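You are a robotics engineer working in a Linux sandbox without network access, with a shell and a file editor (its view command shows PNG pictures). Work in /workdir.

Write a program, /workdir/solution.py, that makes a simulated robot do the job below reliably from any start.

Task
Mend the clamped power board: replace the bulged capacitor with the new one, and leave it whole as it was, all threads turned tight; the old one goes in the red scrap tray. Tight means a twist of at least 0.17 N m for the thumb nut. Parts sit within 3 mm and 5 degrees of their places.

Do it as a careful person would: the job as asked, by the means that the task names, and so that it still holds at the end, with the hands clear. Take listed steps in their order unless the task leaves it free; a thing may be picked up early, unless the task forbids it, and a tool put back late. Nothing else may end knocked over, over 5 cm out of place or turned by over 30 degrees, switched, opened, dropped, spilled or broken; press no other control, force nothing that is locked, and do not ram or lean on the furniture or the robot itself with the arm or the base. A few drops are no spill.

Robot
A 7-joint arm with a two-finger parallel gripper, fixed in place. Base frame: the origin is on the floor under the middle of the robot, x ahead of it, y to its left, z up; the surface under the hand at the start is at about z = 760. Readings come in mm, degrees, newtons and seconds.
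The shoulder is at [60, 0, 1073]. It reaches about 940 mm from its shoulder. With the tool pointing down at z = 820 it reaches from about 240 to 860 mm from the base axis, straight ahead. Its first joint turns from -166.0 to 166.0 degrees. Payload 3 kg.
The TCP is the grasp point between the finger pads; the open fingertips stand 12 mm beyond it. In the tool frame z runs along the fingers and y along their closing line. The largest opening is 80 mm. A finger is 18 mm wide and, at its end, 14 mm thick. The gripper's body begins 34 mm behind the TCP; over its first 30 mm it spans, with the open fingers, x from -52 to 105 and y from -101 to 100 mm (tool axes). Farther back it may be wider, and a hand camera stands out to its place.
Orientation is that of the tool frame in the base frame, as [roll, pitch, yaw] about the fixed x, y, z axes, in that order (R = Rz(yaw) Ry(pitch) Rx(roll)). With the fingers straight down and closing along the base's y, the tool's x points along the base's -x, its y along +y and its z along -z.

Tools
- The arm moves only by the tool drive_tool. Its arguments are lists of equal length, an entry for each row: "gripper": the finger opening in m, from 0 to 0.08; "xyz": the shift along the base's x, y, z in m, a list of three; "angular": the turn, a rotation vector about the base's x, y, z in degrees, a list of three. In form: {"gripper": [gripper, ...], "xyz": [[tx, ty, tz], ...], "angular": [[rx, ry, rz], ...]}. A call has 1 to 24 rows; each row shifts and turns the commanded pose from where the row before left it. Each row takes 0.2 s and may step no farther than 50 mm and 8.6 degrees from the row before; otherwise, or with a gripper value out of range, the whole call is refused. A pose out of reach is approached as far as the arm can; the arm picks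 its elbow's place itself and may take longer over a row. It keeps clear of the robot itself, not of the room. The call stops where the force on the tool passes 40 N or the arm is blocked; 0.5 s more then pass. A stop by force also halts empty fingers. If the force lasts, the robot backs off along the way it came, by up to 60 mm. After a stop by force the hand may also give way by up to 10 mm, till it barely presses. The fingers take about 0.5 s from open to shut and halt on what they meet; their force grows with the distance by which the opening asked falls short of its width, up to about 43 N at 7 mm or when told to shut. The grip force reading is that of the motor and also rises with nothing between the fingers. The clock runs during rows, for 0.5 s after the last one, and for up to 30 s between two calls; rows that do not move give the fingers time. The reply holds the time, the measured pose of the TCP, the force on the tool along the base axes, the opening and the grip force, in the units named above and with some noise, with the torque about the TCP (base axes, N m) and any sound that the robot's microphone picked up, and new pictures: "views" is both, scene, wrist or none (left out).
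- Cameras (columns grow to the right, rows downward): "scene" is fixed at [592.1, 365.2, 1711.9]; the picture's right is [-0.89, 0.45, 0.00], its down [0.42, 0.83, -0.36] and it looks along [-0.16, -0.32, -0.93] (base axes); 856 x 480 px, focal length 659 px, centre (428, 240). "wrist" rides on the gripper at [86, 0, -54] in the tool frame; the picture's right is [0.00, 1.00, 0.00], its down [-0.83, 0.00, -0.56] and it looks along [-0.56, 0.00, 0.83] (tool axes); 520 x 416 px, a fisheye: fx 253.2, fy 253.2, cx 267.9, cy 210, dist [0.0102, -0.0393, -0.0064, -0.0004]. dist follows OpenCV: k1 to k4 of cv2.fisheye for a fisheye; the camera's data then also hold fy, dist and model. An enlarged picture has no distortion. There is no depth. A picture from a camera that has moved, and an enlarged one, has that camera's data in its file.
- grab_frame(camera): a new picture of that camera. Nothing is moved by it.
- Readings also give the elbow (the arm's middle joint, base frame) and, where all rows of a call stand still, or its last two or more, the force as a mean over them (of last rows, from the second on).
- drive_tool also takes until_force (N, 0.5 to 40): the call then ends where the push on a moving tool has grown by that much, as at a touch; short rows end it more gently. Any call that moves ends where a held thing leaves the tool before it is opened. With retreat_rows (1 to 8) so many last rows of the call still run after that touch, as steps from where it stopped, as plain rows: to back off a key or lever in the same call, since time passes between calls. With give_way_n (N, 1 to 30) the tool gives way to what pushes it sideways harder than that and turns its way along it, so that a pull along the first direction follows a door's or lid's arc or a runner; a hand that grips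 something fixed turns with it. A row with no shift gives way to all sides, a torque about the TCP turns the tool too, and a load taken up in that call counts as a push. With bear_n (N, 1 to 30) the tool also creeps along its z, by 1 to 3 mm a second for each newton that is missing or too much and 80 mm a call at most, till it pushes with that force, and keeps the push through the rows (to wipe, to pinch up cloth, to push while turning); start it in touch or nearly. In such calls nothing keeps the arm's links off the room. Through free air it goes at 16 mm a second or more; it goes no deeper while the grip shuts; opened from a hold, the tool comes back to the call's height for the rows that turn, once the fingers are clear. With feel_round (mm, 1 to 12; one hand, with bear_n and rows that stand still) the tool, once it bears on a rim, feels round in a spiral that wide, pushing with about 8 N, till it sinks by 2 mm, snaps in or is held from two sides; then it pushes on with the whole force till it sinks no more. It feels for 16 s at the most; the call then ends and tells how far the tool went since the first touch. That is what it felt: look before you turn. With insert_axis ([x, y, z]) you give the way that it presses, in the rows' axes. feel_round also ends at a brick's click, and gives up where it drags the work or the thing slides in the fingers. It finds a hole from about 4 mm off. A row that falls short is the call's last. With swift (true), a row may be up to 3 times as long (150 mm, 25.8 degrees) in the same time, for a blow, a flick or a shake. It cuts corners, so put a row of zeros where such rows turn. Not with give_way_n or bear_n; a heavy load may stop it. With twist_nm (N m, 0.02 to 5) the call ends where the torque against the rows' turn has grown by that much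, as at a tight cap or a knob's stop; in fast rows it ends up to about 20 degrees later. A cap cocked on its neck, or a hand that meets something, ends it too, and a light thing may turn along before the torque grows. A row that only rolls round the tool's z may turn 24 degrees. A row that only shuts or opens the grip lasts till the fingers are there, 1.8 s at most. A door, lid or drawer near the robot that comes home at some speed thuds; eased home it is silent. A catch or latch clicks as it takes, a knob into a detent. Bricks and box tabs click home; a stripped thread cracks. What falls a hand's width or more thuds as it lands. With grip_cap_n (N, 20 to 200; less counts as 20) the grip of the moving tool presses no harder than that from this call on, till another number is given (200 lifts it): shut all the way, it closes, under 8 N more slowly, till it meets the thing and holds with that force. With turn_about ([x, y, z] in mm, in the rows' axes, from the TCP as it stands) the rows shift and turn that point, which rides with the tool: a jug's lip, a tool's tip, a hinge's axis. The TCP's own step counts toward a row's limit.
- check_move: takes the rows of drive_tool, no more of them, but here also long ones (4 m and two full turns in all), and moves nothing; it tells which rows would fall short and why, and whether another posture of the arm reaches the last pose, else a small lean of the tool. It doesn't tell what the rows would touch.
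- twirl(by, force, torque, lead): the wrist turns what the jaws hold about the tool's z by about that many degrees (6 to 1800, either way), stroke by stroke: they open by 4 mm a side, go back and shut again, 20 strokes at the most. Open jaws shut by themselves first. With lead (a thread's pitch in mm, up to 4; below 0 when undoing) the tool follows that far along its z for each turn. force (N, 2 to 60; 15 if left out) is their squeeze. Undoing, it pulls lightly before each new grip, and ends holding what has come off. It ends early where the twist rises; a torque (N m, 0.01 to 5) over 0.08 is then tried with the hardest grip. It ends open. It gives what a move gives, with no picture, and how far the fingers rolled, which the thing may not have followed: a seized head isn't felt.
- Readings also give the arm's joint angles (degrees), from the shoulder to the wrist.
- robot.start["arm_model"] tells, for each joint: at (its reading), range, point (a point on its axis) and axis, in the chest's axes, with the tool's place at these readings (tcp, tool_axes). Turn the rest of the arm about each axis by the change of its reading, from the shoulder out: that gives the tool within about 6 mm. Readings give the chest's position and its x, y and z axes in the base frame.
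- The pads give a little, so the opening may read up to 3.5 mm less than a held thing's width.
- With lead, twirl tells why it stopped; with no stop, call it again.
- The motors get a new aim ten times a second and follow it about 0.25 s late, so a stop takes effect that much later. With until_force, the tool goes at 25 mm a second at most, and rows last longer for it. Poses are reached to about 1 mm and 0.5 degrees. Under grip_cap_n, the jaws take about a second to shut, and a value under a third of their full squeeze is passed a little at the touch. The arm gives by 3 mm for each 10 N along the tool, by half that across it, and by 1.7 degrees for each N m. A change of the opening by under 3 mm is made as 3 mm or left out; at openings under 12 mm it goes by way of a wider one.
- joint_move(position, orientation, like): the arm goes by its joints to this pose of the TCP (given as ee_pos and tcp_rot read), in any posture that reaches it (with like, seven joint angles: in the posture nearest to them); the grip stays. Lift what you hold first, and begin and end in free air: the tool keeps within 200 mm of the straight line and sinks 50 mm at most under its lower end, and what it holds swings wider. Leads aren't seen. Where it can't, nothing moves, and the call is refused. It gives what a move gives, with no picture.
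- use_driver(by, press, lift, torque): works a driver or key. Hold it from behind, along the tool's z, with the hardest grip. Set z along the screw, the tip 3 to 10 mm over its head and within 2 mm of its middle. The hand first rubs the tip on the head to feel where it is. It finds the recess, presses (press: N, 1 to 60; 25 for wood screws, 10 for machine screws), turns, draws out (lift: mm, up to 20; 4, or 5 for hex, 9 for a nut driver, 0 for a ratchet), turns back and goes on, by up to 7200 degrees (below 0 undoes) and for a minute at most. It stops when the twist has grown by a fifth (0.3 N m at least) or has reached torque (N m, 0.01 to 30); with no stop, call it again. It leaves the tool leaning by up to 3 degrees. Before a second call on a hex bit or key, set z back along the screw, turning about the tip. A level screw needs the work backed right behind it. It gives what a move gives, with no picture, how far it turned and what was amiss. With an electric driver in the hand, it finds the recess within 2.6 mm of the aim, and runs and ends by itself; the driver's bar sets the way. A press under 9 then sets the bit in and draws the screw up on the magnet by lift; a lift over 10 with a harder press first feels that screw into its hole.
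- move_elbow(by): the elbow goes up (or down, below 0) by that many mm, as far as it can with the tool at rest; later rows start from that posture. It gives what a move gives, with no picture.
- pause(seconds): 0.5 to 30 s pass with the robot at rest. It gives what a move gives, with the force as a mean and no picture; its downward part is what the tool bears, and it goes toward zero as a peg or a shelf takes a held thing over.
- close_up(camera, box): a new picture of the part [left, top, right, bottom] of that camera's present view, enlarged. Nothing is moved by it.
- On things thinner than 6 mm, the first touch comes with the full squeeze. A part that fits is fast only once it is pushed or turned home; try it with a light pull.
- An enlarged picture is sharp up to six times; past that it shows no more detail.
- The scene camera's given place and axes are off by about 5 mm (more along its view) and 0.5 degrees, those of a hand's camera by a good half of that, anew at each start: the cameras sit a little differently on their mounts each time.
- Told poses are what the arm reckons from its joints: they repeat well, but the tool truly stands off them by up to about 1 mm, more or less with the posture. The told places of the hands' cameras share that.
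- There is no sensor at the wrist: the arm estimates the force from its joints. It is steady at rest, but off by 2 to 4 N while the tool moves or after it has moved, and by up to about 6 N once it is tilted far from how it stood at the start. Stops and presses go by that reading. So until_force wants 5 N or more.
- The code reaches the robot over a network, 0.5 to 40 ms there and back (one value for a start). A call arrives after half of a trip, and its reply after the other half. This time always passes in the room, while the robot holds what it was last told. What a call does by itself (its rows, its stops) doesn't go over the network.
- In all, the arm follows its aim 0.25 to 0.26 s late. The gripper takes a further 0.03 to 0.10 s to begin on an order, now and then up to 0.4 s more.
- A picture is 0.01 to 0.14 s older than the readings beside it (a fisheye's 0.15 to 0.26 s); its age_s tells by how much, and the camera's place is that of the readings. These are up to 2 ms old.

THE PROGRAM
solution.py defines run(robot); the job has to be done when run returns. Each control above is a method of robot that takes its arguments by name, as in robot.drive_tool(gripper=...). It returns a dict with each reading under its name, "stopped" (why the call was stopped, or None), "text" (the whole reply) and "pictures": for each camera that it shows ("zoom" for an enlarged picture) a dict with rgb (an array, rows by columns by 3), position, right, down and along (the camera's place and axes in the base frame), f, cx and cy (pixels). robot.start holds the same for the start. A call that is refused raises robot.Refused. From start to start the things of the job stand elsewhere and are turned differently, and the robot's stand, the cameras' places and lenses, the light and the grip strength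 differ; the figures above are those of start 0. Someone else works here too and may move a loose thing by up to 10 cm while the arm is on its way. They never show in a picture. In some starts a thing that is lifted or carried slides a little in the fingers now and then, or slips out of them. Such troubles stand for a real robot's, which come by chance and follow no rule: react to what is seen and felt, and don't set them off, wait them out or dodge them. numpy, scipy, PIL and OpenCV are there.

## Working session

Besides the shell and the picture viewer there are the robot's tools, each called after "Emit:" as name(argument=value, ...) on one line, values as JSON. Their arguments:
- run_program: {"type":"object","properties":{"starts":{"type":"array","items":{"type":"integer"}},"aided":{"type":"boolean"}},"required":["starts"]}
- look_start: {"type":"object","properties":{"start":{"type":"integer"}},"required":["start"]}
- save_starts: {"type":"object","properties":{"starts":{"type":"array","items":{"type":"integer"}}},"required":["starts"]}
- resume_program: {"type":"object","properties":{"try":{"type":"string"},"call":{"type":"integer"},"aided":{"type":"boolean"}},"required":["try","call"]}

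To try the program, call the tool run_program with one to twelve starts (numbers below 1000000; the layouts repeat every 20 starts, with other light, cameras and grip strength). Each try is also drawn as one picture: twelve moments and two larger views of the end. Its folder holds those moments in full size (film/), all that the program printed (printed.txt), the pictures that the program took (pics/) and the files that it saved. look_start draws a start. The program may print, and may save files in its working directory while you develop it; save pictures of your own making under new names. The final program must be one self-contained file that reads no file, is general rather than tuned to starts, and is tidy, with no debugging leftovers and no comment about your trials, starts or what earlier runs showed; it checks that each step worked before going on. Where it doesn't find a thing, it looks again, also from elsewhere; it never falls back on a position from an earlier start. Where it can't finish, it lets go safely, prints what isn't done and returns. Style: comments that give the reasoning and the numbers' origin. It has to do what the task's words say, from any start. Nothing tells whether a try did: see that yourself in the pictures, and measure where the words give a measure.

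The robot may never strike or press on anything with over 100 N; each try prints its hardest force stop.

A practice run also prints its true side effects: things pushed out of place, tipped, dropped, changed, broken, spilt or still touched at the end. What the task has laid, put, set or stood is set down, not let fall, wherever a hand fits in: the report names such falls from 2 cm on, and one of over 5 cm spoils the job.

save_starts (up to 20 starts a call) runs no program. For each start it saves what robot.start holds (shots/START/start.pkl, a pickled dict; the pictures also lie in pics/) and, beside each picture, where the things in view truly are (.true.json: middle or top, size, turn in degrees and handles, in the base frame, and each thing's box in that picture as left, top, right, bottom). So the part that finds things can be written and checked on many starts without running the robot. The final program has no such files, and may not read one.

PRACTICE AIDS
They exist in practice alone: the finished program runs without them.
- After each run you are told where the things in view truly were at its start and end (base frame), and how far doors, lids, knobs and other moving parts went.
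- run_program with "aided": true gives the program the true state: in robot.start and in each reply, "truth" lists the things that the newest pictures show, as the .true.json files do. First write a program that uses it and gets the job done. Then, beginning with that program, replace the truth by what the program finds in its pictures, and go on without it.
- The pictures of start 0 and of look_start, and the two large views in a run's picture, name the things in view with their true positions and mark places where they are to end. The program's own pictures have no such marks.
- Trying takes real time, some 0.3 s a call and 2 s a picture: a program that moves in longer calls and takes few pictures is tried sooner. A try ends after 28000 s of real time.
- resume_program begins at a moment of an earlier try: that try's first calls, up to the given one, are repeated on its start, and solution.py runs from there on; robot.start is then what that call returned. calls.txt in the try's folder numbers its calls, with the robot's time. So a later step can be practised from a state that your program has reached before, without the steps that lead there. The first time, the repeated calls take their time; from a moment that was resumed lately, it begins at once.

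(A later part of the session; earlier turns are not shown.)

```bash
cd /workdir; cat src/f_arm.py src/g_job.py
```

```text
# ---------------------------------------------------------------- the arm

class Trouble(Exception):
    """A step didn't work out."""


class Slipped(Trouble):
    """The held part has left the fingers."""


class Arm:
    """Moves, grips and looks. Each move starts from the measured pose, so errors don't add up."""

    def __init__(self, robot):
        self.robot, self.reply = robot, robot.start
        model = robot.start["arm_model"]
        self.first_axis, self.roll_range = np.array(model["point"][0]), model["range"][-1]
        self.opening = min(80.0, robot.start["width"])
        self.held = None
        self.heard = ""
        self.still = True
        self.lens = View(robot.start["pictures"]["wrist"])
        self.mount = self.pose.inverse() * self.lens.told
        self.mount_error = np.zeros(6)

    @property
    def pose(self):
        return Pose(self.reply["ee_pos"], turned("xyz", self.reply["tcp_rot"]))

    def roll_at(self, goal):
        """The last joint's angle at goal: it takes up the turn of the heading against the arm's
        swing, and of all angles that would do, only one can lie in its range."""
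        swing = wrap(bearing(goal.p - self.first_axis) - bearing(self.pose.p - self.first_axis))
        roll = self.reply["joint angles"][-1] + swing - (goal.yaw - self.pose.yaw)
        middle = np.mean(self.roll_range)
        return middle + wrap(roll - middle), swing

    def can_head(self, goal):
        return self.roll_range[0] + 8 < self.roll_at(goal)[0] < self.roll_range[1] - 8

    def take(self, reply):
        self.reply = reply
        self.heard += str(reply.get("heard") or "")
        # The pads give, so the opening reads up to 3.5 mm less than the held width.
        if self.held and reply["width"] < self.held.width - 5:
            part, self.held = self.held, None
            raise Slipped(f"the {part.name} slipped out of the fingers")

    def drive(self, poses, rest=0, **options):
        """Runs the rows from pose to pose, then rest rows of standing still. True if a touch ended it."""
        rows = [((b.p - a.p) / 1000, Rotation.from_matrix(b.R @ a.R.T).as_rotvec(degrees=True))
                for a, b in zip(poses, poses[1:])] + [(np.zeros(3), np.zeros(3))] * rest
        self.still = not poses or rest >= 3
        for first in range(0, len(rows), 24):
            shifts, turns = (np.array(column).tolist() for column in zip(*rows[first:first + 24]))
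            self.take(self.robot.drive_tool(gripper=[self.opening / 1000] * len(shifts), xyz=shifts,
                                            angular=turns, views="none", **options))
            if self.reply["stopped"]:
                self.still = False
                if "until_force" in options:
                    return True
                raise Trouble(f"the arm was stopped: {self.reply['stopped']}")
        return False

    def go(self, goal, step=35.0, rest=0):
        """A straight move, turning the way round that keeps the last joint in its range."""
        start = self.pose
        roll, swing = self.roll_at(goal)
        turn = self.reply["joint angles"][-1] + swing - roll
        lean = Rotation.from_matrix(turned("z", -turn) @ goal.R @ start.R.T).as_rotvec(degrees=True)
        n = int(max(np.linalg.norm(goal.p - start.p) / step, (abs(turn) + np.linalg.norm(lean)) / 8)) + 1
        self.drive([Pose(start.p + t * (goal.p - start.p),
                         turned("z", t * turn) @ Rotation.from_rotvec(t * lean, degrees=True).as_matrix() @ start.R)
                    for t in np.linspace(0, 1, n + 1)], rest)
        if np.linalg.norm(self.pose.p - goal.p) > 6:
            raise Trouble("a pose was out of reach")

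    def settle(self, goal):
        """Goes to goal and trims away what friction in the joints leaves over."""
        for _ in range(3):
            self.go(goal, 20.0, rest=3)
            miss = goal.inverse() * self.pose
            if np.hypot(*miss.p[:2]) < 0.4 and Rotation.from_matrix(miss.R).magnitude() < np.radians(0.4):
                break

    def rise(self, by, step=10.0, **options):
        """Straight up (or down, below 0), leaving the sideways aim as it is."""
        n = int(abs(by) / step) + 1
        return self.drive([Pose(UP * z) for z in np.linspace(0, by, n + 1)], **options)

    def lower_onto(self, z, past=4.0, force=6.0):
        """Sinks until it bears on something, or to past mm under z. Gives how far above z it ended."""
        aim = self.pose.p[2]
        for _ in range(3):
            before = self.reply["wrist_force"][2]
            touched = self.rise(z - past - aim, 2.0, until_force=force)
            aim = self.pose.p[2]
            # The force is an estimate that jumps in motion; a true touch at the wrong height holds.
            if not touched or aim < z + 1.5 or self.reply["wrist_force"][2] - before > 0.6 * force:
                break
        return aim - z

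    def grip(self, opening):
        self.opening = opening
        self.drive([], rest=2)

    def twirl(self, **options):
        """Gives why it stopped and how far the fingers rolled. It lets go unless the nut came off."""
        self.held, self.still = None, False
        self.take(self.robot.twirl(**options))
        self.opening = 0.0 if self.reply["gripper_force"] > 5 else min(80.0, self.reply["width"])
        return self.reply["stopped"] or "", abs(self.reply.get("fingers rolled", 0.0))

    def steady(self):
        # A picture is a quarter second old, and the arm needs about a second to come to rest.
        if not self.still:
            self.drive([], rest=2)

    def look(self):
        self.steady()
        return View(self.robot.grab_frame(camera="wrist")["pictures"]["wrist"], self.mount_error)

    def look_at(self, point, radius):
        """A close-up of a ball of this radius round point."""
        self.steady()
        self.lens.camera = (self.pose * self.mount).nudged(self.mount_error)
        size = np.array(self.lens.rgb.shape[1::-1])
        # Past sixfold there is no more detail.
        half = np.clip(radius * self.lens.focal[0] / np.linalg.norm(point - self.lens.camera.p), size[0] / 12, 150)
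        middle = np.clip(self.lens.project(point), half, size - half)
        box = [int(v) for v in (*(middle - half), *(middle + half))]
        return View(self.robot.close_up(camera="wrist", box=box)["pictures"]["zoom"], self.mount_error)


# ---------------------------------------------------------------- room for the hand

def box(pose, xs, ys, top):
    """An obstacle that stands on the table: its frame, and its low and high corners in that."""
    return upright([*pose.p[:2], TABLE], pose.yaw), np.array([xs[0], ys[0], -50]), np.array([xs[1], ys[1], top])


def hand_points(opening):
    """The outer faces of the fingers, and the underside of the gripper's body, in the tool frame."""
    side = opening / 2
    tips = grid((-9, 0, 9), (-side - 14, -side, side, side + 14), (12, 0))
    knuckles = grid((-9, 0, 9), (-side - 30, -side - 15, side + 15, side + 30), (-22,))
    return np.vstack([tips, knuckles, grid(np.linspace(-52, 105, 21), np.linspace(-101, 101, 27), (-34,))])


def clearance(points, boxes):
    """The least distance from the points to the boxes; below 0 where one is inside."""
    least = np.inf
    for frame, low, high in boxes:
        local = frame.inverse()(points)
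        least = min(least, np.maximum(low - local, local - high).max(axis=1).min())
    return least


# ---------------------------------------------------------------- the job

class Part:
    """A loose part. grip is how far under its top the TCP takes it; home is where it belongs."""

    def __init__(self, name, shape, width, height, grip, pose=None):
        self.name, self.shape, self.width, self.height, self.grip = name, shape, width, height, grip
        self.pose = self.home = pose
        self.spot = self.in_hand = None


class Repair:
    TRAVEL = TABLE + 140.0      # the TCP's height at which all that hangs from it clears the nuts
    HIGH = TABLE + 300.0        # the fingertips then clear the tallest furniture, a 250 mm cabinet

    def __init__(self, robot):
        self.robot, self.arm = robot, Arm(robot)
        self.board = self.tray = self.holder = self.socket = None
        # The fingertips stand 12 mm beyond the TCP and stay 1 to 2 mm over what the part lies on.
        self.nuts = [Part("thumb nut", nut_shape, NUT_WIDTH, NUT_HEIGHT, 0.5) for _ in range(2)]
        self.bar = Part("bar", bar_shape, BAR_WIDTH, BAR_HEIGHT, -5.3)
        # Gripped deeper, the gripper's body would come down on the studs.
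        self.old = Part("bulged capacitor", None, CAP_WIDTH, CAP_HEIGHT + PIN_LENGTH, 10.0)
        self.new = Part("new capacitor", held_cap_shape, CAP_WIDTH, CAP_HEIGHT + PIN_LENGTH, 10.0)

    def steps(self):
        first, second = self.nuts
        return [("find the board", self.survey),
                ("take off the first nut", lambda: self.remove_nut(first)),
                ("take off the second nut", lambda: self.remove_nut(second)),
                ("lift off the bar", self.remove_bar),
                ("put the bulged capacitor in the tray", self.scrap_old),
                ("fit the new capacitor", self.fit_new),
                ("put the bar back", self.fit_bar),
                ("tighten the first nut", lambda: self.fit_nut(first)),
                ("tighten the second nut", lambda: self.fit_nut(second))]

    def hand(self, point, heading):
        """The tool at point, with its heading counted from the board's x."""
        return hand_at(point, self.board.yaw + heading)

    def on_board(self, x, y, z):
        return self.board * Pose((x, y, z))

    def travel(self, goal):
        """Up, across and down."""
        arm = self.arm
        z = max(self.TRAVEL, goal.p[2])
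        if arm.pose.p[2] < z - 5:
            arm.rise(z - arm.pose.p[2], 25.0)
        arm.go(Pose([*goal.p[:2], z], goal.R))
        if goal.p[2] < z:
            arm.go(goal, 25.0)

    def obstacles(self, but=None):
        board = self.board
        boxes = [box(board, (-128, 128), (-51, 121), PCB_TOP + 4), box(board, (-103, 103), (55, 112), 72),
                 box(board, (-65, 65), (-13, 13), CAP_TOP), box(board, (-300, 80), (165, 330), 250)]
        boxes += [box(board, (x - 5, x + 5), (-5, 5), STUD_TOP) for x in (-STUD_X, STUD_X)]
        boxes += [box(self.holder, (-36, 36), (-36, 36), HOLDER_TOP)]
        if but is not self.old:
            boxes += [box(self.tray, *np.outer(self.tray_sides, (-0.5, 0.5)), TRAY_RIM)]
        for part in (*self.nuts, self.bar, self.new):
            for pose in (part.pose, part.spot):
                if part is not but and pose is not None:
                    x, y = (BAR_LENGTH if part is self.bar else part.width) / 2, part.width / 2
                    boxes += [box(pose, (-x, x), (-y, y), pose.p[2] - TABLE)]
        return boxes

    def room(self, tool, part):
        """How much room the open hand has at this pose."""
        if not self.arm.can_head(tool) or np.hypot(*tool.p[:2]) < 340:
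            return -np.inf
        return clearance(tool(hand_points(part.width + 14)), self.obstacles(but=part))

    def roomiest(self, point, headings, part, enough=10.0):
        """The hand at point with the first of these headings that leaves enough room, else the most."""
        tool = max((self.hand(point, h) for h in headings), key=lambda t: min(enough, self.room(t, part)))
        if self.room(tool, part) < 1:
            raise Trouble(f"there is no room for the hand at the {part.name}")
        return tool

    # ------------------------------------------------------------ finding things

    def survey(self):
        arm = self.arm
        self.board = self.locate_board()
        view = self.overview()
        score, self.board = find_board(view, self.board.p, 40, 2, self.board.yaw + np.arange(-10, 10.1))
        if score < 0.75:
            raise Trouble("the board doesn't show from close by")
        self.calibrate()
        view = self.overview()
        self.locate_tray(view)
        self.locate_holder(view)
        self.find_bulged()
        self.choose_spots(view)

    def locate_board(self):
        """The board's rough frame. If the arm hides it, the arm swings aside and both cameras look again."""
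        arm, pictures = self.arm, self.robot.start["pictures"]
        views = [View(pictures["scene"]), View(pictures["wrist"])]
        if arm.pose.p[2] < self.HIGH:
            arm.rise(self.HIGH - arm.pose.p[2], 30.0)
        for swing in (-50, 50, 0, None):
            for view in views:
                score, board = find_board(view, (400, 0), 600, 5, np.arange(0, 360, 4))
                if score > 0.75:
                    arm.go(hand_at([*board((0, -30, 0))[:2], self.HIGH], board.yaw - 90))
                    return board
            if swing is not None:
                arm.go(hand_at(polar(450, swing, self.HIGH + 50), swing + 180))
                views = [arm.look(), View(self.robot.grab_frame(camera="scene")["pictures"]["scene"])]
        raise Trouble("the board isn't to be seen")

    def overview(self, x=0.0):
        """From here the hand's camera takes in the board and 400 mm of table to each side."""
        self.travel(self.hand(self.board((x, -15, 220)), -90))
        return self.arm.look()

    def measure(self, shape, guess, slack, reach, radius=22.0, under=6.0):
        """Fits shape to a close-up round guess, from which it may be up to reach mm away."""
        view = self.arm.look_at(guess((0, 0, -under)), radius + reach / 2)
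        return Fit([view], shape, best_shift(view, shape, guess, reach)[0], slack)

    def calibrate(self):
        """Seen from several sides, a nut only stays in its place if the camera's mount is right.
        This gives the mount's error, and the two studs as the arm reckons them."""
        arm, sightings = self.arm, []
        tops = [self.board((x, 0, NUT_TOP)) for x in (STUD_X, -STUD_X)]

        def sight(i, reach):
            fit = self.measure(nut_shape, upright(tops[i]), (5, 5, 5, 0, 0, 0), reach)
            if fit.share > 0.55:
                told = fit.outlines[0].view.told
                sightings.append((i, told, told.inverse()(fit.pose.p)))
                tops[i] = fit.pose.p
            return fit.share > 0.55

        # Far off to the sides of the picture, the nuts show how the camera is rolled.
        self.travel(self.hand(self.board((0, 0, 150)), -90))
        for i in (0, 1):
            sight(i, 16)
        for i, headings in ((1, (-90, -170, -10)), (0, (-10, -90, -170))):
            seen = 0
            for heading in headings:
                tool = self.hand([*tops[i][:2], TABLE + NUT_TOP + 32], heading)
                if arm.can_head(tool):
                    arm.go(tool)
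                    seen += sight(i, 12)
            if seen < 2:
                raise Trouble("a thumb nut doesn't show where it should be")

        def misfits(x):
            # The mount is good to about 3 mm and 0.3 degrees. Turns about the vertical can't tell
< truncated 75 characters >error of scale.
            terms = [x[:3] / 2.5, x[3:6] / 0.3, [(x[8] - TABLE - NUT_TOP) / 0.7, (x[11] - x[8]) / 0.3, x[12] / 0.005]]
            for i, told, seen_at in sightings:
                miss = told.nudged(x[:6]).inverse()(x[6 + 3 * i:9 + 3 * i]) - seen_at * (1 + x[12])
                depth = miss @ unit(seen_at)
                terms += [(miss - depth * unit(seen_at)) / 0.12, [depth / 0.4]]
            return np.concatenate(terms)

        x = least_squares(misfits, np.r_[np.zeros(6), tops[0], tops[1], 0], loss="soft_l1", f_scale=2, x_scale="jac").x
        studs = x[6:12].reshape(2, 3)
        if abs(np.linalg.norm(studs[0] - studs[1]) - 2 * STUD_X) > 2:
            raise Trouble("the nuts aren't as far apart as the bar's holes")
        arm.mount_error = x[:6]
        self.board = upright(studs.mean(axis=0) - UP * NUT_TOP, bearing(studs[0] - studs[1]))
        for nut, stud in zip(self.nuts, studs):
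            nut.pose = nut.home = upright(stud, self.board.yaw)
        self.bar.pose = self.bar.home = self.on_board(0, 0, BAR_TOP)

    def views_around(self, first):
        """first, then fresh views from both sides of the board."""
        yield first
        for x in (-150, 150):
            yield self.overview(x)

    def locate_tray(self, first):
        for view in self.views_around(first):
            found = find_tray(view, self.board.p)
            if found and 90 < min(found[1]) and max(found[1]) < 175:
                self.tray, self.tray_sides = found
                return
        raise Trouble("the red tray isn't to be seen")

    def locate_holder(self, first):
        for view in self.views_around(first):
            found = find_holder(view, self.board.p, self.tray)
            if found:
                self.holder = found[0]
                self.new.pose = upright([*self.holder.p[:2], TABLE + CAP_TOP_IN_HOLDER], self.board.yaw)
                return
        raise Trouble("the new capacitor's holder isn't to be seen")

    def find_bulged(self):
        """The sound capacitors are blue; the bulged one has leaked and is brown all over."""
        self.travel(self.hand(self.board((0, 0, 125)), -90))
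        view = self.arm.look_at(self.board((0, 0, 48)), 75)
        front = np.array([polar(12.4, a, z) for a in range(-140, -39, 5) for z in range(38, 60, 2)])
        blue = [np.percentile(blueness(view.colours(self.board(front + (x, 0, 0)))[0]), 85) for x in SOCKETS_X]
        brownest, next_one = np.argsort(blue)[:2]
        if blue[next_one] - blue[brownest] < 0.12:
            raise Trouble("no capacitor stands out as bulged")
        self.old.pose = self.new.home = self.on_board(SOCKETS_X[brownest], 0, CAP_TOP)

    def choose_spots(self, view):
        """Places on the bare table in front of the board where the bar and the nuts can wait."""
        for part, headings in ((self.bar, (180, 0)), (self.nuts[0], (-90,)), (self.nuts[1], (-90,))):
            half = BAR_LENGTH / 2 if part is self.bar else 25
            footprint = grid(np.linspace(-half, half, int(half / 3)), np.linspace(-24, 24, 7))
            choices = []
            for x, y, _ in grid(np.arange(-260, 341, 10), (-92, -100, -108)):
                spot = self.on_board(x, y, part.height)
                if not is_bare(view, spot(footprint - UP * part.height)):
                    continue
                if clearance(spot(footprint), self.obstacles(but=part)) < 5:
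                    continue
                for heading in headings:
                    tool = self.hand(spot.p - UP * part.grip, heading)
                    room = min(12.0, self.room(tool, part))
                    if room > 4 and self.arm.can_head(self.hand(part.pose.p, heading)):
                        choices.append((np.linalg.norm(spot.p - part.pose.p) - 30 * room, spot, heading))
            if not choices:
                raise Trouble(f"there is no free place for the {part.name}")
            _, part.spot, part.heading = min(choices, key=lambda choice: choice[0])

    # ------------------------------------------------------------ handling parts

    def grasp(self, part, tool):
        """Comes down from above, shuts the fingers on the part, and checks its width."""
        arm = self.arm
        arm.opening = part.width + 14
        arm.settle(tool.shifted(UP * (18 + part.grip)))
        if arm.lower_onto(tool.p[2], past=0.0, force=8.0) > 3:
            arm.rise(25)
            raise Trouble(f"the fingers landed on something at the {part.name}")
        self.shut_on(part)

    def shut_on(self, part):
        arm = self.arm
        arm.grip(0.0)
        if not -4 < arm.reply["width"] - part.width < 2:
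            arm.grip(part.width + 14)
            arm.rise(30)
            raise Trouble(f"the fingers missed the {part.name}")
        arm.held, part.in_hand = part, arm.pose.inverse() * part.pose
        # Shutting centres it between the pads.
        part.in_hand.p[1] = 0.0

    def release(self, part):
        arm = self.arm
        part.pose, arm.held = arm.pose * part.in_hand, None
        arm.grip(part.width + 4)
        arm.grip(part.width + 14)
        arm.rise(30)

    def in_hand_fit(self, part, guess, views):
        return Fit(views, part.shape, guess, (3, 3, 3, 3, 3, 3), (24, 18, 12, 8, 5, 3, 3, 2))

    def check_hold(self, part):
        """Measures how the part sits in the fingers now; it may have slid since it was taken."""
        arm = self.arm
        arm.steady()
        guess = arm.pose * part.in_hand
        if part is self.bar:
            ends = sorted((guess((x, 0, 0)) for x in (-STUD_X, STUD_X)), key=lambda p: arm.pose.inverse()(p)[0])
            views = [arm.look()]
            guess = Fit(views, part.shape, guess, (3, 1, 3, 0.5, 2, 0.5), (10, 7, 5, 3, 2)).pose
            views += [arm.look_at(ends[1], 12), arm.look_at(ends[0], 20)]
            fit = Fit(views, part.shape, guess, (1, 1, 1, 0.5, 1, 0.5), (14, 10, 7, 5, 3, 3))
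        else:
            views = [arm.look_at(guess((0, 0, -part.height / 2.5)), part.height / 2 + 12)]
            fit = self.in_hand_fit(part, guess, views)
        part.in_hand = arm.pose.inverse() * fit.pose

    def tool_for(self, part, pose):
        """Where the tool has to be for the held part to have this pose."""
        return pose * part.in_hand.inverse()

    def set_down(self, part):
        """Sets the held part on its spot on the table."""
        arm = self.arm
        tool = self.hand(part.spot.p - UP * part.grip, part.heading)
        self.travel(tool.shifted(UP * 15))
        if arm.lower_onto(tool.p[2]) > 12:
            raise Trouble(f"the {part.name} landed on something")
        self.release(part)
        part.pose = upright([*part.pose.p[:2], TABLE + part.height], part.pose.yaw)

    # ------------------------------------------------------------ taking the board apart

    def nut_rise(self, nut):
        """How far the nut on its stud stands above its tight place."""
        guess = nut.pose
        fit = self.measure(nut_shape, guess, (2, 2, 4, 0, 0, 0), 6)
        if fit.share < 0.4 or np.linalg.norm((fit.pose.p - nut.home.p)[:2]) > 4:
            raise Trouble("the nut isn't on its stud")
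        nut.pose = nut.home.shifted(UP * (fit.pose.p[2] - nut.home.p[2]))
        return nut.pose.p[2] - nut.home.p[2]

    def recentre(self, nut):
        """The tool drifts and leans a little in the strokes; this puts it back on the stud's axis."""
        self.arm.settle(hand_at(nut.pose.p - UP * nut.grip, self.arm.pose.yaw))

    def remove_nut(self, nut):
        arm = self.arm
        arm.opening = NUT_WIDTH + 14
        self.travel(self.hand(nut.pose.p + UP * 20, -90))
        for _ in range(8):
            self.recentre(nut)
            # The thread is M6 with a pitch of 1 mm, and holds the nut for about six turns.
            why, rolled = arm.twirl(by=-900, force=25, torque=0.6, lead=-1.0)
            if arm.opening == 0:
                break
            nut.pose = nut.pose.shifted(UP * rolled / 360)
            self.nut_rise(nut)
        else:
            raise Trouble("the nut doesn't come off")
        nut.pose = upright(arm.pose.p + UP * nut.grip, self.board.yaw)
        self.shut_on(nut)
        arm.rise(15, 4.0)
        self.set_down(nut)

    def remove_bar(self):
        arm, bar = self.arm, self.bar
        arm.opening = BAR_WIDTH + 14
        tool = self.bar_grip(bar.heading)
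        self.travel(tool.shifted(UP * 25))
        self.grasp(bar, tool)
        self.check_hold(bar)
        arm.rise(25, 4.0)
        self.set_down(bar)

    def bar_grip(self, heading):
        """Across the bar's middle, 3 mm toward the camera so that the near hole stays in view."""
        bar = self.bar
        tool = hand_at(bar.pose.p - UP * bar.grip, bar.pose.yaw + heading)
        return tool * Pose((3, 0, 0))

    def scrap_old(self):
        arm, old = self.arm, self.old
        arm.opening = CAP_WIDTH + 14
        tool = self.hand(old.pose.p - UP * old.grip, 0)
        self.travel(tool.shifted(UP * 40))
        self.grasp(old, tool)
        arm.rise(20, 2.0)
        self.travel(self.hand([*self.tray.p[:2], self.TRAVEL + 40], -90))
        self.locate_tray(arm.look())
        point = np.array([*self.tray.p[:2], TABLE + TRAY_FLOOR + old.height - old.grip])
        self.travel(self.roomiest(point, (-90, -135, 180, -45), old).shifted(UP * 20))
        arm.lower_onto(point[2], past=8.0)
        self.release(old)

    # ------------------------------------------------------------ putting it together

    def locate_new(self):
        """Measures the new capacitor in its holder, with the camera facing its stripe."""
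        arm, new = self.arm, self.new
        self.travel(self.hand([*self.holder.p[:2], self.TRAVEL + 20], -90))
        self.locate_holder(arm.look())
        self.travel(self.hand([*new.pose.p[:2], TABLE + 105], -90))
        top = self.measure(cap_top_shape, new.pose, (3, 3, 2, 0, 0, 0), 20, under=12)
        view = arm.look_at(top.pose((0, 0, -12)), 22)
        fits = [Fit([view], cap_shape, upright(top.pose.p, self.board.yaw + yaw), (2, 2, 1, 0, 0, 5))
                for yaw in range(-45, 46, 5)]
        fit = max(fits, key=lambda f: f.shares.get("stripe", 0) + f.share)
        if fit.share < 0.6:
            raise Trouble("the new capacitor isn't to be seen")
        new.pose = fit.pose

    def fit_new(self):
        arm, new = self.arm, self.new
        arm.opening = CAP_WIDTH + 14
        self.locate_new()
        turn = wrap(new.pose.yaw - self.board.yaw)
        headings = [turn + h for h in (0, 15, -15, 30, -30, 45, -45, -60, -75, -90)]
        tool = self.roomiest(new.pose.p - UP * new.grip, headings, new)
        self.travel(tool.shifted(UP * 45))
        new.pose = self.measure(cap_shape, new.pose, (2, 2, 0.3, 0, 0, 1), 4, under=12).pose
        self.grasp(new, hand_at(new.pose.p - UP * new.grip, tool.yaw))
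        arm.rise(25, 5.0)
        self.check_hold(new)
        self.travel(self.tool_for(new, new.home).shifted(UP * 55))
        socket = self.measure(socket_shape, new.home.shifted(-UP * CAP_HEIGHT), (2, 2, 0.5, 0, 0, 0), 4, 18, 0)
        if socket.share < 0.4:
            raise Trouble("the socket isn't free")
        seat = upright([*socket.pose.p[:2], new.home.p[2]], self.board.yaw)
        for offset in ((0, 0), (0, 0), (0.8, 0), (-0.8, 0), (0, 0.8), (0, -0.8)):
            arm.go(self.tool_for(new, seat).shifted(UP * 12), 15.0)
            self.check_hold(new)
            tool = self.tool_for(new, seat * Pose((*offset, 0)))
            arm.settle(tool.shifted(UP * 9))
            arm.heard = ""
            arm.rise(-22, 1.5, until_force=20)
            if "snap" in arm.heard or arm.pose.p[2] < tool.p[2] + 1.5:
                break
            arm.rise(15, 4.0)
        else:
            raise Trouble("the new capacitor doesn't go into its socket")
        self.release(new)
        new.pose = seat
        fit = self.measure(cap_shape, seat, (2, 2, 3, 0, 0, 2), 4, under=12)

    def fit_bar(self):
        arm, bar = self.arm, self.bar
        arm.opening = BAR_WIDTH + 14
        self.travel(self.bar_grip(bar.heading).shifted(UP * 90))
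        view = arm.look()
        bar.pose = Fit([view], bar_shape, best_shift(view, bar_shape, bar.pose, 15)[0], (5, 5, 0, 0, 0, 3), (6, 4, 3, 2, 2)).pose
        self.grasp(bar, self.bar_grip(bar.heading))
        arm.rise(20, 5.0)
        clear = STUD_TOP + BAR_HEIGHT - BAR_TOP
        self.travel(self.tool_for(bar, bar.home).shifted(UP * (clear + 12)))
        for offset in ((0, 0), (0, 0), (0.8, 0), (-0.8, 0), (0, 0.8), (0, -0.8)):
            self.check_hold(bar)
            tool = self.tool_for(bar, bar.home * Pose((*offset, 0)))
            arm.settle(tool.shifted(UP * (clear + 3)))
            if arm.lower_onto(tool.p[2], past=3.0, force=5.0) < 2:
                break
            arm.go(tool.shifted(UP * (clear + 15)), 5.0)
        else:
            raise Trouble("the bar doesn't go onto its studs")
        self.check_hold(bar)
        self.release(bar)
        bar.pose = bar.home

    def fit_nut(self, nut):
        arm = self.arm
        arm.opening = NUT_WIDTH + 14
        self.travel(self.hand(nut.pose.p + UP * 45, -90))
        fit = self.measure(nut_shape, nut.pose, (5, 5, 1, 0, 0, 0), 15)
        if fit.share < 0.55:
            raise Trouble("the nut isn't where it was left")
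        nut.pose = fit.pose
        self.grasp(nut, self.hand(nut.pose.p - UP * nut.grip, -90))
        arm.rise(20, 5.0)
        clear = STUD_TOP + NUT_HEIGHT - NUT_TOP
        self.travel(self.hand(nut.home.p + UP * (clear + 10), -90))
        for offset in ((0, 0), (0, 0), (0.8, 0), (-0.8, 0), (0, 0.8), (0, -0.8)):
            self.check_hold(nut)
            tool = self.hand(nut.home((*offset, 0)), -90) * Pose(-nut.in_hand.p)
            arm.settle(tool.shifted(UP * (clear + 3)))
            if arm.lower_onto(tool.p[2] + 6, past=3.0, force=5.0) < 1.8:
                break
            arm.rise(12, 4.0)
        else:
            raise Trouble("the nut doesn't go onto its stud")
        nut.pose = nut.home.shifted(UP * 6)
        for _ in range(8):
            why, rolled = arm.twirl(by=900, force=25, torque=0.28, lead=1.0)
            nut.pose = nut.pose.shifted(-UP * rolled / 360)
            rise = self.nut_rise(nut)
            if "torque asked" in why and rolled < 30 and rise < 1:
                break
            self.recentre(nut)
        else:
            raise Trouble("the nut doesn't get tight")
        arm.grip(NUT_WIDTH + 20)
        arm.rise(30)


def run(robot):
    repair = Repair(robot)
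    steps = repair.steps()
    for number, (name, step) in enumerate(steps):
        try:
            step()
        except (Trouble, robot.Refused) as trouble:
            print(f"Stopped: {trouble}. Not done: " + "; ".join(name for name, _ in steps[number:]) + ".")
            return
    repair.arm.rise(120, 30.0)
    print("The board is mended.")
```

```bash
cd /workdir; cat dev/mk.sh dev/harness.py dev/v.py dev/lg.sh dev/tile.py dev/pv.py; ls runs | tail -30
```

```text
#!/bin/bash
# mk.sh [clean]
cd /workdir
if [ "$1" = clean ]; then cat src/*.py > solution.py; else cat src/*.py dev/harness.py $1 > solution.py; fi
python -m py_compile solution.py && wc -l solution.py


# ======== DEV HARNESS ========
import pickle as _pk, traceback as _tb, sys as _sys, os as _os
np.set_printoptions(suppress=True, precision=2, linewidth=220)
_log = open('log.txt', 'w'); _st = dict(n=0, fit=0, job=None, pic=0, truth={})
def L(*a): print(*a, file=_log, flush=True)
def _who(): return '<'.join(f.name for f in _tb.extract_stack()[::-1] if f.name not in ('_who','call','drive','__init__','run','_run0','<lambda>','<module>','<listcomp>','fitinit','<genexpr>')).split('<_run_code')[0][:40]
def _rel(P):
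    j = _st['job']
    return j.board.inverse() * P if j and j.board else P
def _ps(P, flip=False):
    P = _rel(P); r = Rotation.from_matrix(turned('z', -P.yaw) @ P.R @ (np.diag([1., -1, -1]) if flip else np.eye(3))).as_rotvec(degrees=True)
    return '(%.1f %.1f %.1f|%.1f r%.1f p%.1f)' % (*P.p, P.yaw, r[0], r[1])
def _tr(t):
    c = t.get('centre') or t.get('top'); P = _rel(upright(c, t.get('yaw', 0)))
    return '%s(%.0f %.0f %.0f|%.0f t%s)' % (t['name'][:14], *P.p, P.yaw, t.get('tilt'))
class _Spy:
    def __init__(s, r): s.r = r; s.start = r.start; s.Refused = r.Refused
    def __getattr__(s, name):
        f = getattr(s.r, name)
        def call(**k):
            _st['n'] += 1; r = f(**k); n = _st['n']
            if name in ('grab_frame', 'close_up'):
                pic = list(r['pictures'].values())[0]; pic['n'] = n; a = _st['job'].arm
                ok, enc = cv2.imencode('.png', pic['rgb'][:, :, ::-1])
                _pk.dump(dict(pic={**pic, 'rgb': enc}, p=a.pose.p, R=a.pose.R, err=a.mount_error, who=_who(), board=(_st['job'].board.p, _st['job'].board.R) if _st['job'].board else None), open('v%03d.pkl' % n, 'wb'))
                L(n, name, _who())
            elif 'ee_pos' in r:
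                ex = {x: r[x] for x in r if x in ('heard', 'fingers rolled', 'strokes')}
                L(n, 't%.0f' % r['time'], _who(), _ps(Pose(r['ee_pos'], turned('xyz', r['tcp_rot'])), True), 'F', r['wrist_force'], 'w', r['width'], r['gripper_force'], 'q7', r['joint angles'][-1], ex or '', (r['stopped'] or '')[:110])
            for t in r.get('truth', []):
                if any(w in t['name'] for w in ('nut', 'bar', 'capac', 'tray')):
                    key = (t['name'], tuple(t.get('centre', ())), t.get('yaw'), t.get('tilt'))
                    if key not in _st['truth']: _st['truth'][key] = 1; L('      TRUTH', _tr(t))
            return r
        return call
_fit0 = Fit.__init__
def fitinit(s, views, shape, guess, *a, **k):
    _fit0(s, views, shape, guess, *a, **k)
    who = _who(); key = (who, tuple(v.data.get('n') for v in views))
    if _st.get('key') == key and s.share <= _st.get('share', 0): return
    _st['key'], _st['share'] = key, s.share
    h = _st['job'].arm.pose * Pose(R=np.diag([1., -1, -1])); q = h.inverse() * s.pose
    L('      FIT', shape.__name__, key[1], _ps(s.pose), 'd', s.pose.p - guess.p, 'hand', q.p, Rotation.from_matrix(q.R).as_euler('zyx', degrees=True), '%.2f' % s.share, {str(k): round(float(v), 2) for k, v in sorted(s.shares.items())})
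    for o in s.outlines:
        im = np.ascontiguousarray(o.view.data['rgb'][:, :, ::-1])
        for p in Outline(o.view, shape, s.pose).pixels: cv2.circle(im, (int((p[0] - .5) * 16), int((p[1] - .5) * 16)), 14, (0, 255, 0), -1, cv2.LINE_AA, 4)
        cv2.imwrite('f%03d.jpg' % o.view.data.get('n', 0), im)
Fit.__init__ = fitinit
_rep0 = Repair.__init__
def _repinit(s, r): _st['job'] = s; _rep0(s, r)
Repair.__init__ = _repinit
_tr0 = Trouble.__init__
def _trinit(s, *a): L('!!! TROUBLE', type(s).__name__, *a); Exception.__init__(s, *a)
Trouble.__init__ = _trinit
_run0 = run
def run(robot):
    try: _run0(_Spy(robot))
    finally:
        j = _st['job']; L('mount', j.arm.mount_error, 'board', j.board and (j.board.p, j.board.yaw), 'spots', [p.spot and _ps(p.spot) for p in (j.bar, *j.nuts)])
import pickle, json, glob, os, sys
for f in sorted(glob.glob('/workdir/src/[a-e]_*.py')): exec(compile(open(f).read(),f,'exec'))
np.set_printoptions(suppress=True,precision=2,linewidth=170)
def LV(n,err=np.zeros(6)):
    d=pickle.load(open(n+'.pkl','rb')); v=View(d['pic'],err); v.tool=Pose(d['p'],d['R']); return v
def draw(view,shape,pose,scale=1,im=None,col=(0,255,0)):
    if im is None: im=cv2.resize(np.ascontiguousarray(view.data['rgb'][:,:,::-1]),None,fx=scale,fy=scale,interpolation=cv2.INTER_CUBIC)
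    o=Outline(view,shape,pose)
    for p in o.pixels: cv2.circle(im,(int((p[0]*scale-0.5)*16),int((p[1]*scale-0.5)*16)),16,col,-1,cv2.LINE_AA,4)
    return im
def sheet(ims,cols,w,out='/workdir/dev/t.png'):
    ims=[cv2.resize(i,(w,int(i.shape[0]*w/i.shape[1])),interpolation=cv2.INTER_AREA) for i in ims]
    h=max(i.shape[0] for i in ims); ims=[cv2.copyMakeBorder(i,0,h-i.shape[0],0,0,0) for i in ims]
    while len(ims)%cols: ims.append(np.zeros_like(ims[0]))
    cv2.imwrite(out,np.vstack([np.hstack(ims[j:j+cols]) for j in range(0,len(ims),cols)]))
def LR(run,n):
    f=glob.glob('/workdir/runs/%s*/v%03d.pkl'%(run,n))[0] if isinstance(run,str) and not run.endswith('.pkl') else run
    d=pickle.load(open(f,'rb')); pic=dict(d['pic']); pic['rgb']=cv2.imdecode(pic['rgb'],1)[:,:,::-1].copy()
    v=View(pic,d['err']); v.tool=Pose(d['p'],d['R']); v.who=d['who']; v.board=d['board'] and Pose(*d['board']); return v
#!/bin/bash
# lg.sh rundir pattern count [nth]
f=$(ls -d /workdir/runs/$1* | head -1)/log.txt
n=$(grep -n -- "$2" $f | sed -n "${4:-1}p" | cut -d: -f1)
sed -n "$n,+$3p" $f | grep -v ' close_up \| grab_frame \| steady<' | sed 's/<_run_[a-z_<]*//; s/<_r[a-z_]* / /; s/stopped in row/row/; s/the force on the tool changed by as much as was asked.*/touch/' | cut -c1-${W:-200}
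import sys, cv2, numpy as np
out=sys.argv[1]; cols=int(sys.argv[2]); w=int(sys.argv[3]); fs=sys.argv[4:]
ims=[]
for f in fs:
    im=cv2.imread(f); 
    s=w/im.shape[1]; im=cv2.resize(im,None,fx=s,fy=s,interpolation=cv2.INTER_AREA if s<1 else cv2.INTER_CUBIC)
    cv2.putText(im,'/'.join(f.split('/')[-2:])[-34:],(4,14),0,0.45,(0,255,255),1)
    ims.append(im)
h=max(i.shape[0] for i in ims)
ims=[cv2.copyMakeBorder(i,0,h-i.shape[0],0,max(0,w-i.shape[1]),0)[:,:w] for i in ims]
while len(ims)%cols: ims.append(np.zeros_like(ims[0]))
cv2.imwrite(out,np.vstack([np.hstack(ims[j:j+cols]) for j in range(0,len(ims),cols)]))
import sys,pickle,cv2
for f in sys.argv[1:]:
    d=pickle.load(open(f,'rb')); open(f[:-4]+'.png','wb').write(d['pic']['rgb'].tobytes())
013_start38
015_start21
015_start30
016_start1
017_start2
017_start3
017_start4
017_start5
017_start6
017_start7
018_start10
018_start11
018_start12
018_start13
018_start14
018_start15
018_start2
018_start4
018_start6
018_start7
018_start8
018_start9
019_start4
020_start4
021_start5
022_start10
023_start2
024_start0
025_start0
026_start8
```

View /workdir/start0/pics/000_scene.png

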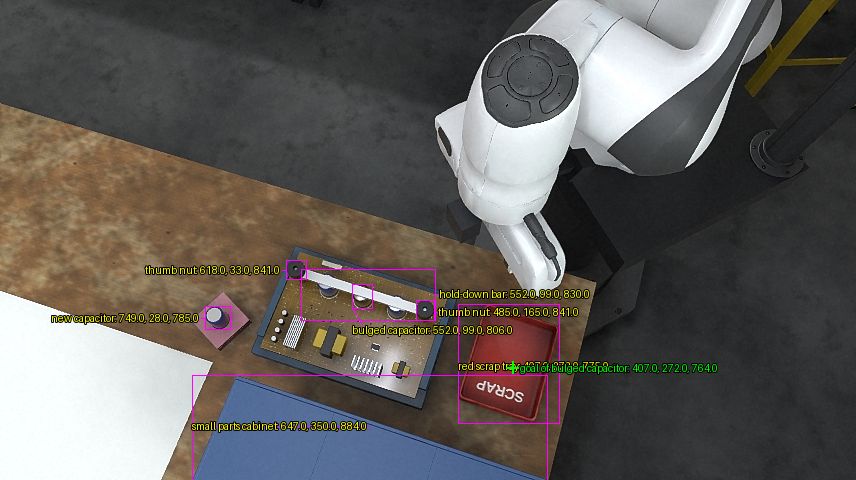

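```bash
cd /workdir; ls runs/018_start8 | head -80 | tr '\n' ' '; echo; grep -n "grab_frame" runs/018_start8/log.txt; for r in runs/01[78]*; do echo $r $(grep -h TROUBLE $r/log.txt); done; python - <<'E'
import pickle
d=pickle.load(open('/workdir/shots/0/start.pkl','rb'))
print(d['arm_model'])
print([k for k in d])
E
```

```text
calls.txt f007.jpg f008.jpg f011.jpg f014.jpg f017.jpg f020.jpg f023.jpg f026.jpg f042.jpg f048.jpg f067.jpg f071.jpg f090.jpg f091.jpg f092.jpg f125.jpg f126.jpg f131.jpg f139.jpg f144.jpg f147.jpg f156.jpg f161.jpg f170.jpg f171.jpg f172.jpg f179.jpg f180.jpg f181.jpg f189.jpg f200.jpg f207.jpg f213.jpg f217.jpg f223.jpg f230.jpg f241.jpg f248.jpg f254.jpg f258.jpg f262.jpg film film.png log.txt pics printed.txt solution.py v004.pkl v007.pkl v008.pkl v011.pkl v014.pkl v017.pkl v020.pkl v023.pkl v026.pkl v030.pkl v034.pkl v042.pkl v048.pkl v067.pkl v071.pkl v090.pkl v091.pkl v092.pkl v111.pkl v121.pkl v125.pkl v126.pkl v131.pkl v139.pkl v144.pkl v147.pkl v156.pkl v161.pkl v170.pkl v171.pkl v172.pkl v179.pkl 
11:4 grab_frame look<overview<survey
45:30 grab_frame look<overview<survey
127:90 grab_frame look<check_hold<remove_bar
160:111 grab_frame look<scrap_old
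177:121 grab_frame look<locate_new<fit_new
237:161 grab_frame look<fit_bar
251:170 grab_frame look<check_hold<fit_bar
267:179 grab_frame look<check_hold<fit_bar
runs/017_start2 !!! TROUBLE Trouble the socket isn't free
runs/017_start3 !!! TROUBLE Slipped the new capacitor slipped out of the fingers
runs/017_start4 !!! TROUBLE Trouble a pose was out of reach
runs/017_start5 !!! TROUBLE Slipped the new capacitor slipped out of the fingers
runs/017_start6 !!! TROUBLE Trouble the new capacitor's holder isn't to be seen
runs/017_start7 !!! TROUBLE Trouble the socket isn't free
runs/018_start10 !!! TROUBLE Slipped the new capacitor slipped out of the fingers
runs/018_start11 !!! TROUBLE Trouble there is no free place for the bar
runs/018_start12 !!! TROUBLE Trouble the fingers landed on something at the bar
runs/018_start13
runs/018_start14 !!! TROUBLE Slipped the bar slipped out of the fingers
runs/018_start15 !!! TROUBLE Slipped the bulged capacitor slipped out of the fingers
runs/018_start2 !!! TROUBLE Slipped the thumb nut slipped out of the fingers
runs/018_start4 !!! TROUBLE Trouble the arm was stopped: stopped in row 2: the force on the tool passed its limit at 40 N (the readings are from after the stop); the commanded pose is now the measured one
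runs/018_start6 !!! TROUBLE Trouble there is no free place for the bar
runs/018_start7 !!! TROUBLE Slipped the bulged capacitor slipped out of the fingers
runs/018_start8
runs/018_start9
{'at': [23.68, -28.6, 1.68, 153.26, 0.93, 55.39, 24.63], 'range': [[-164.0, 164.0], [-99.0, 99.0], [-164.0, 164.0], [6.0, 174.0], [-164.0, 164.0], [-33.0, 179.0], [-209.0, 119.0]], 'point': [[60.0, 0.0, 0.0], [60.0, 0.0, 0.0], [-78.5, -60.8, 277.4], [-13.2, -29.5, 316.9], [316.0, 122.8, 166.3], [316.0, 122.8, 166.3], [396.0, 159.4, 59.2]], 'axis': [[0.0, 0.0, 1.0], [-0.4016, 0.9158, 0.0], [-0.4384, -0.1923, 0.878], [-0.425, 0.9051, -0.014], [0.7478, 0.3423, -0.5689], [-0.4167, 0.9091, -0.0007], [-0.0007, -0.0011, -1.0]], 'slides': [False, False, False, False, False, False, False], 'tcp': [395.9, 159.2, -40.8], 'tool_axes': [[-1.0, 0.0, 0.0007], [0.0, 1.0, -0.0011], [-0.0007, -0.0011, -1.0]]}
['stopped', 'text', 'time', 'ee_pos', 'tcp_rot', 'wrist_force', 'torque', 'width', 'gripper_force', 'joint angles', 'elbow', 'chest position', 'chest axes', 'pictures', 'arm_model']
```

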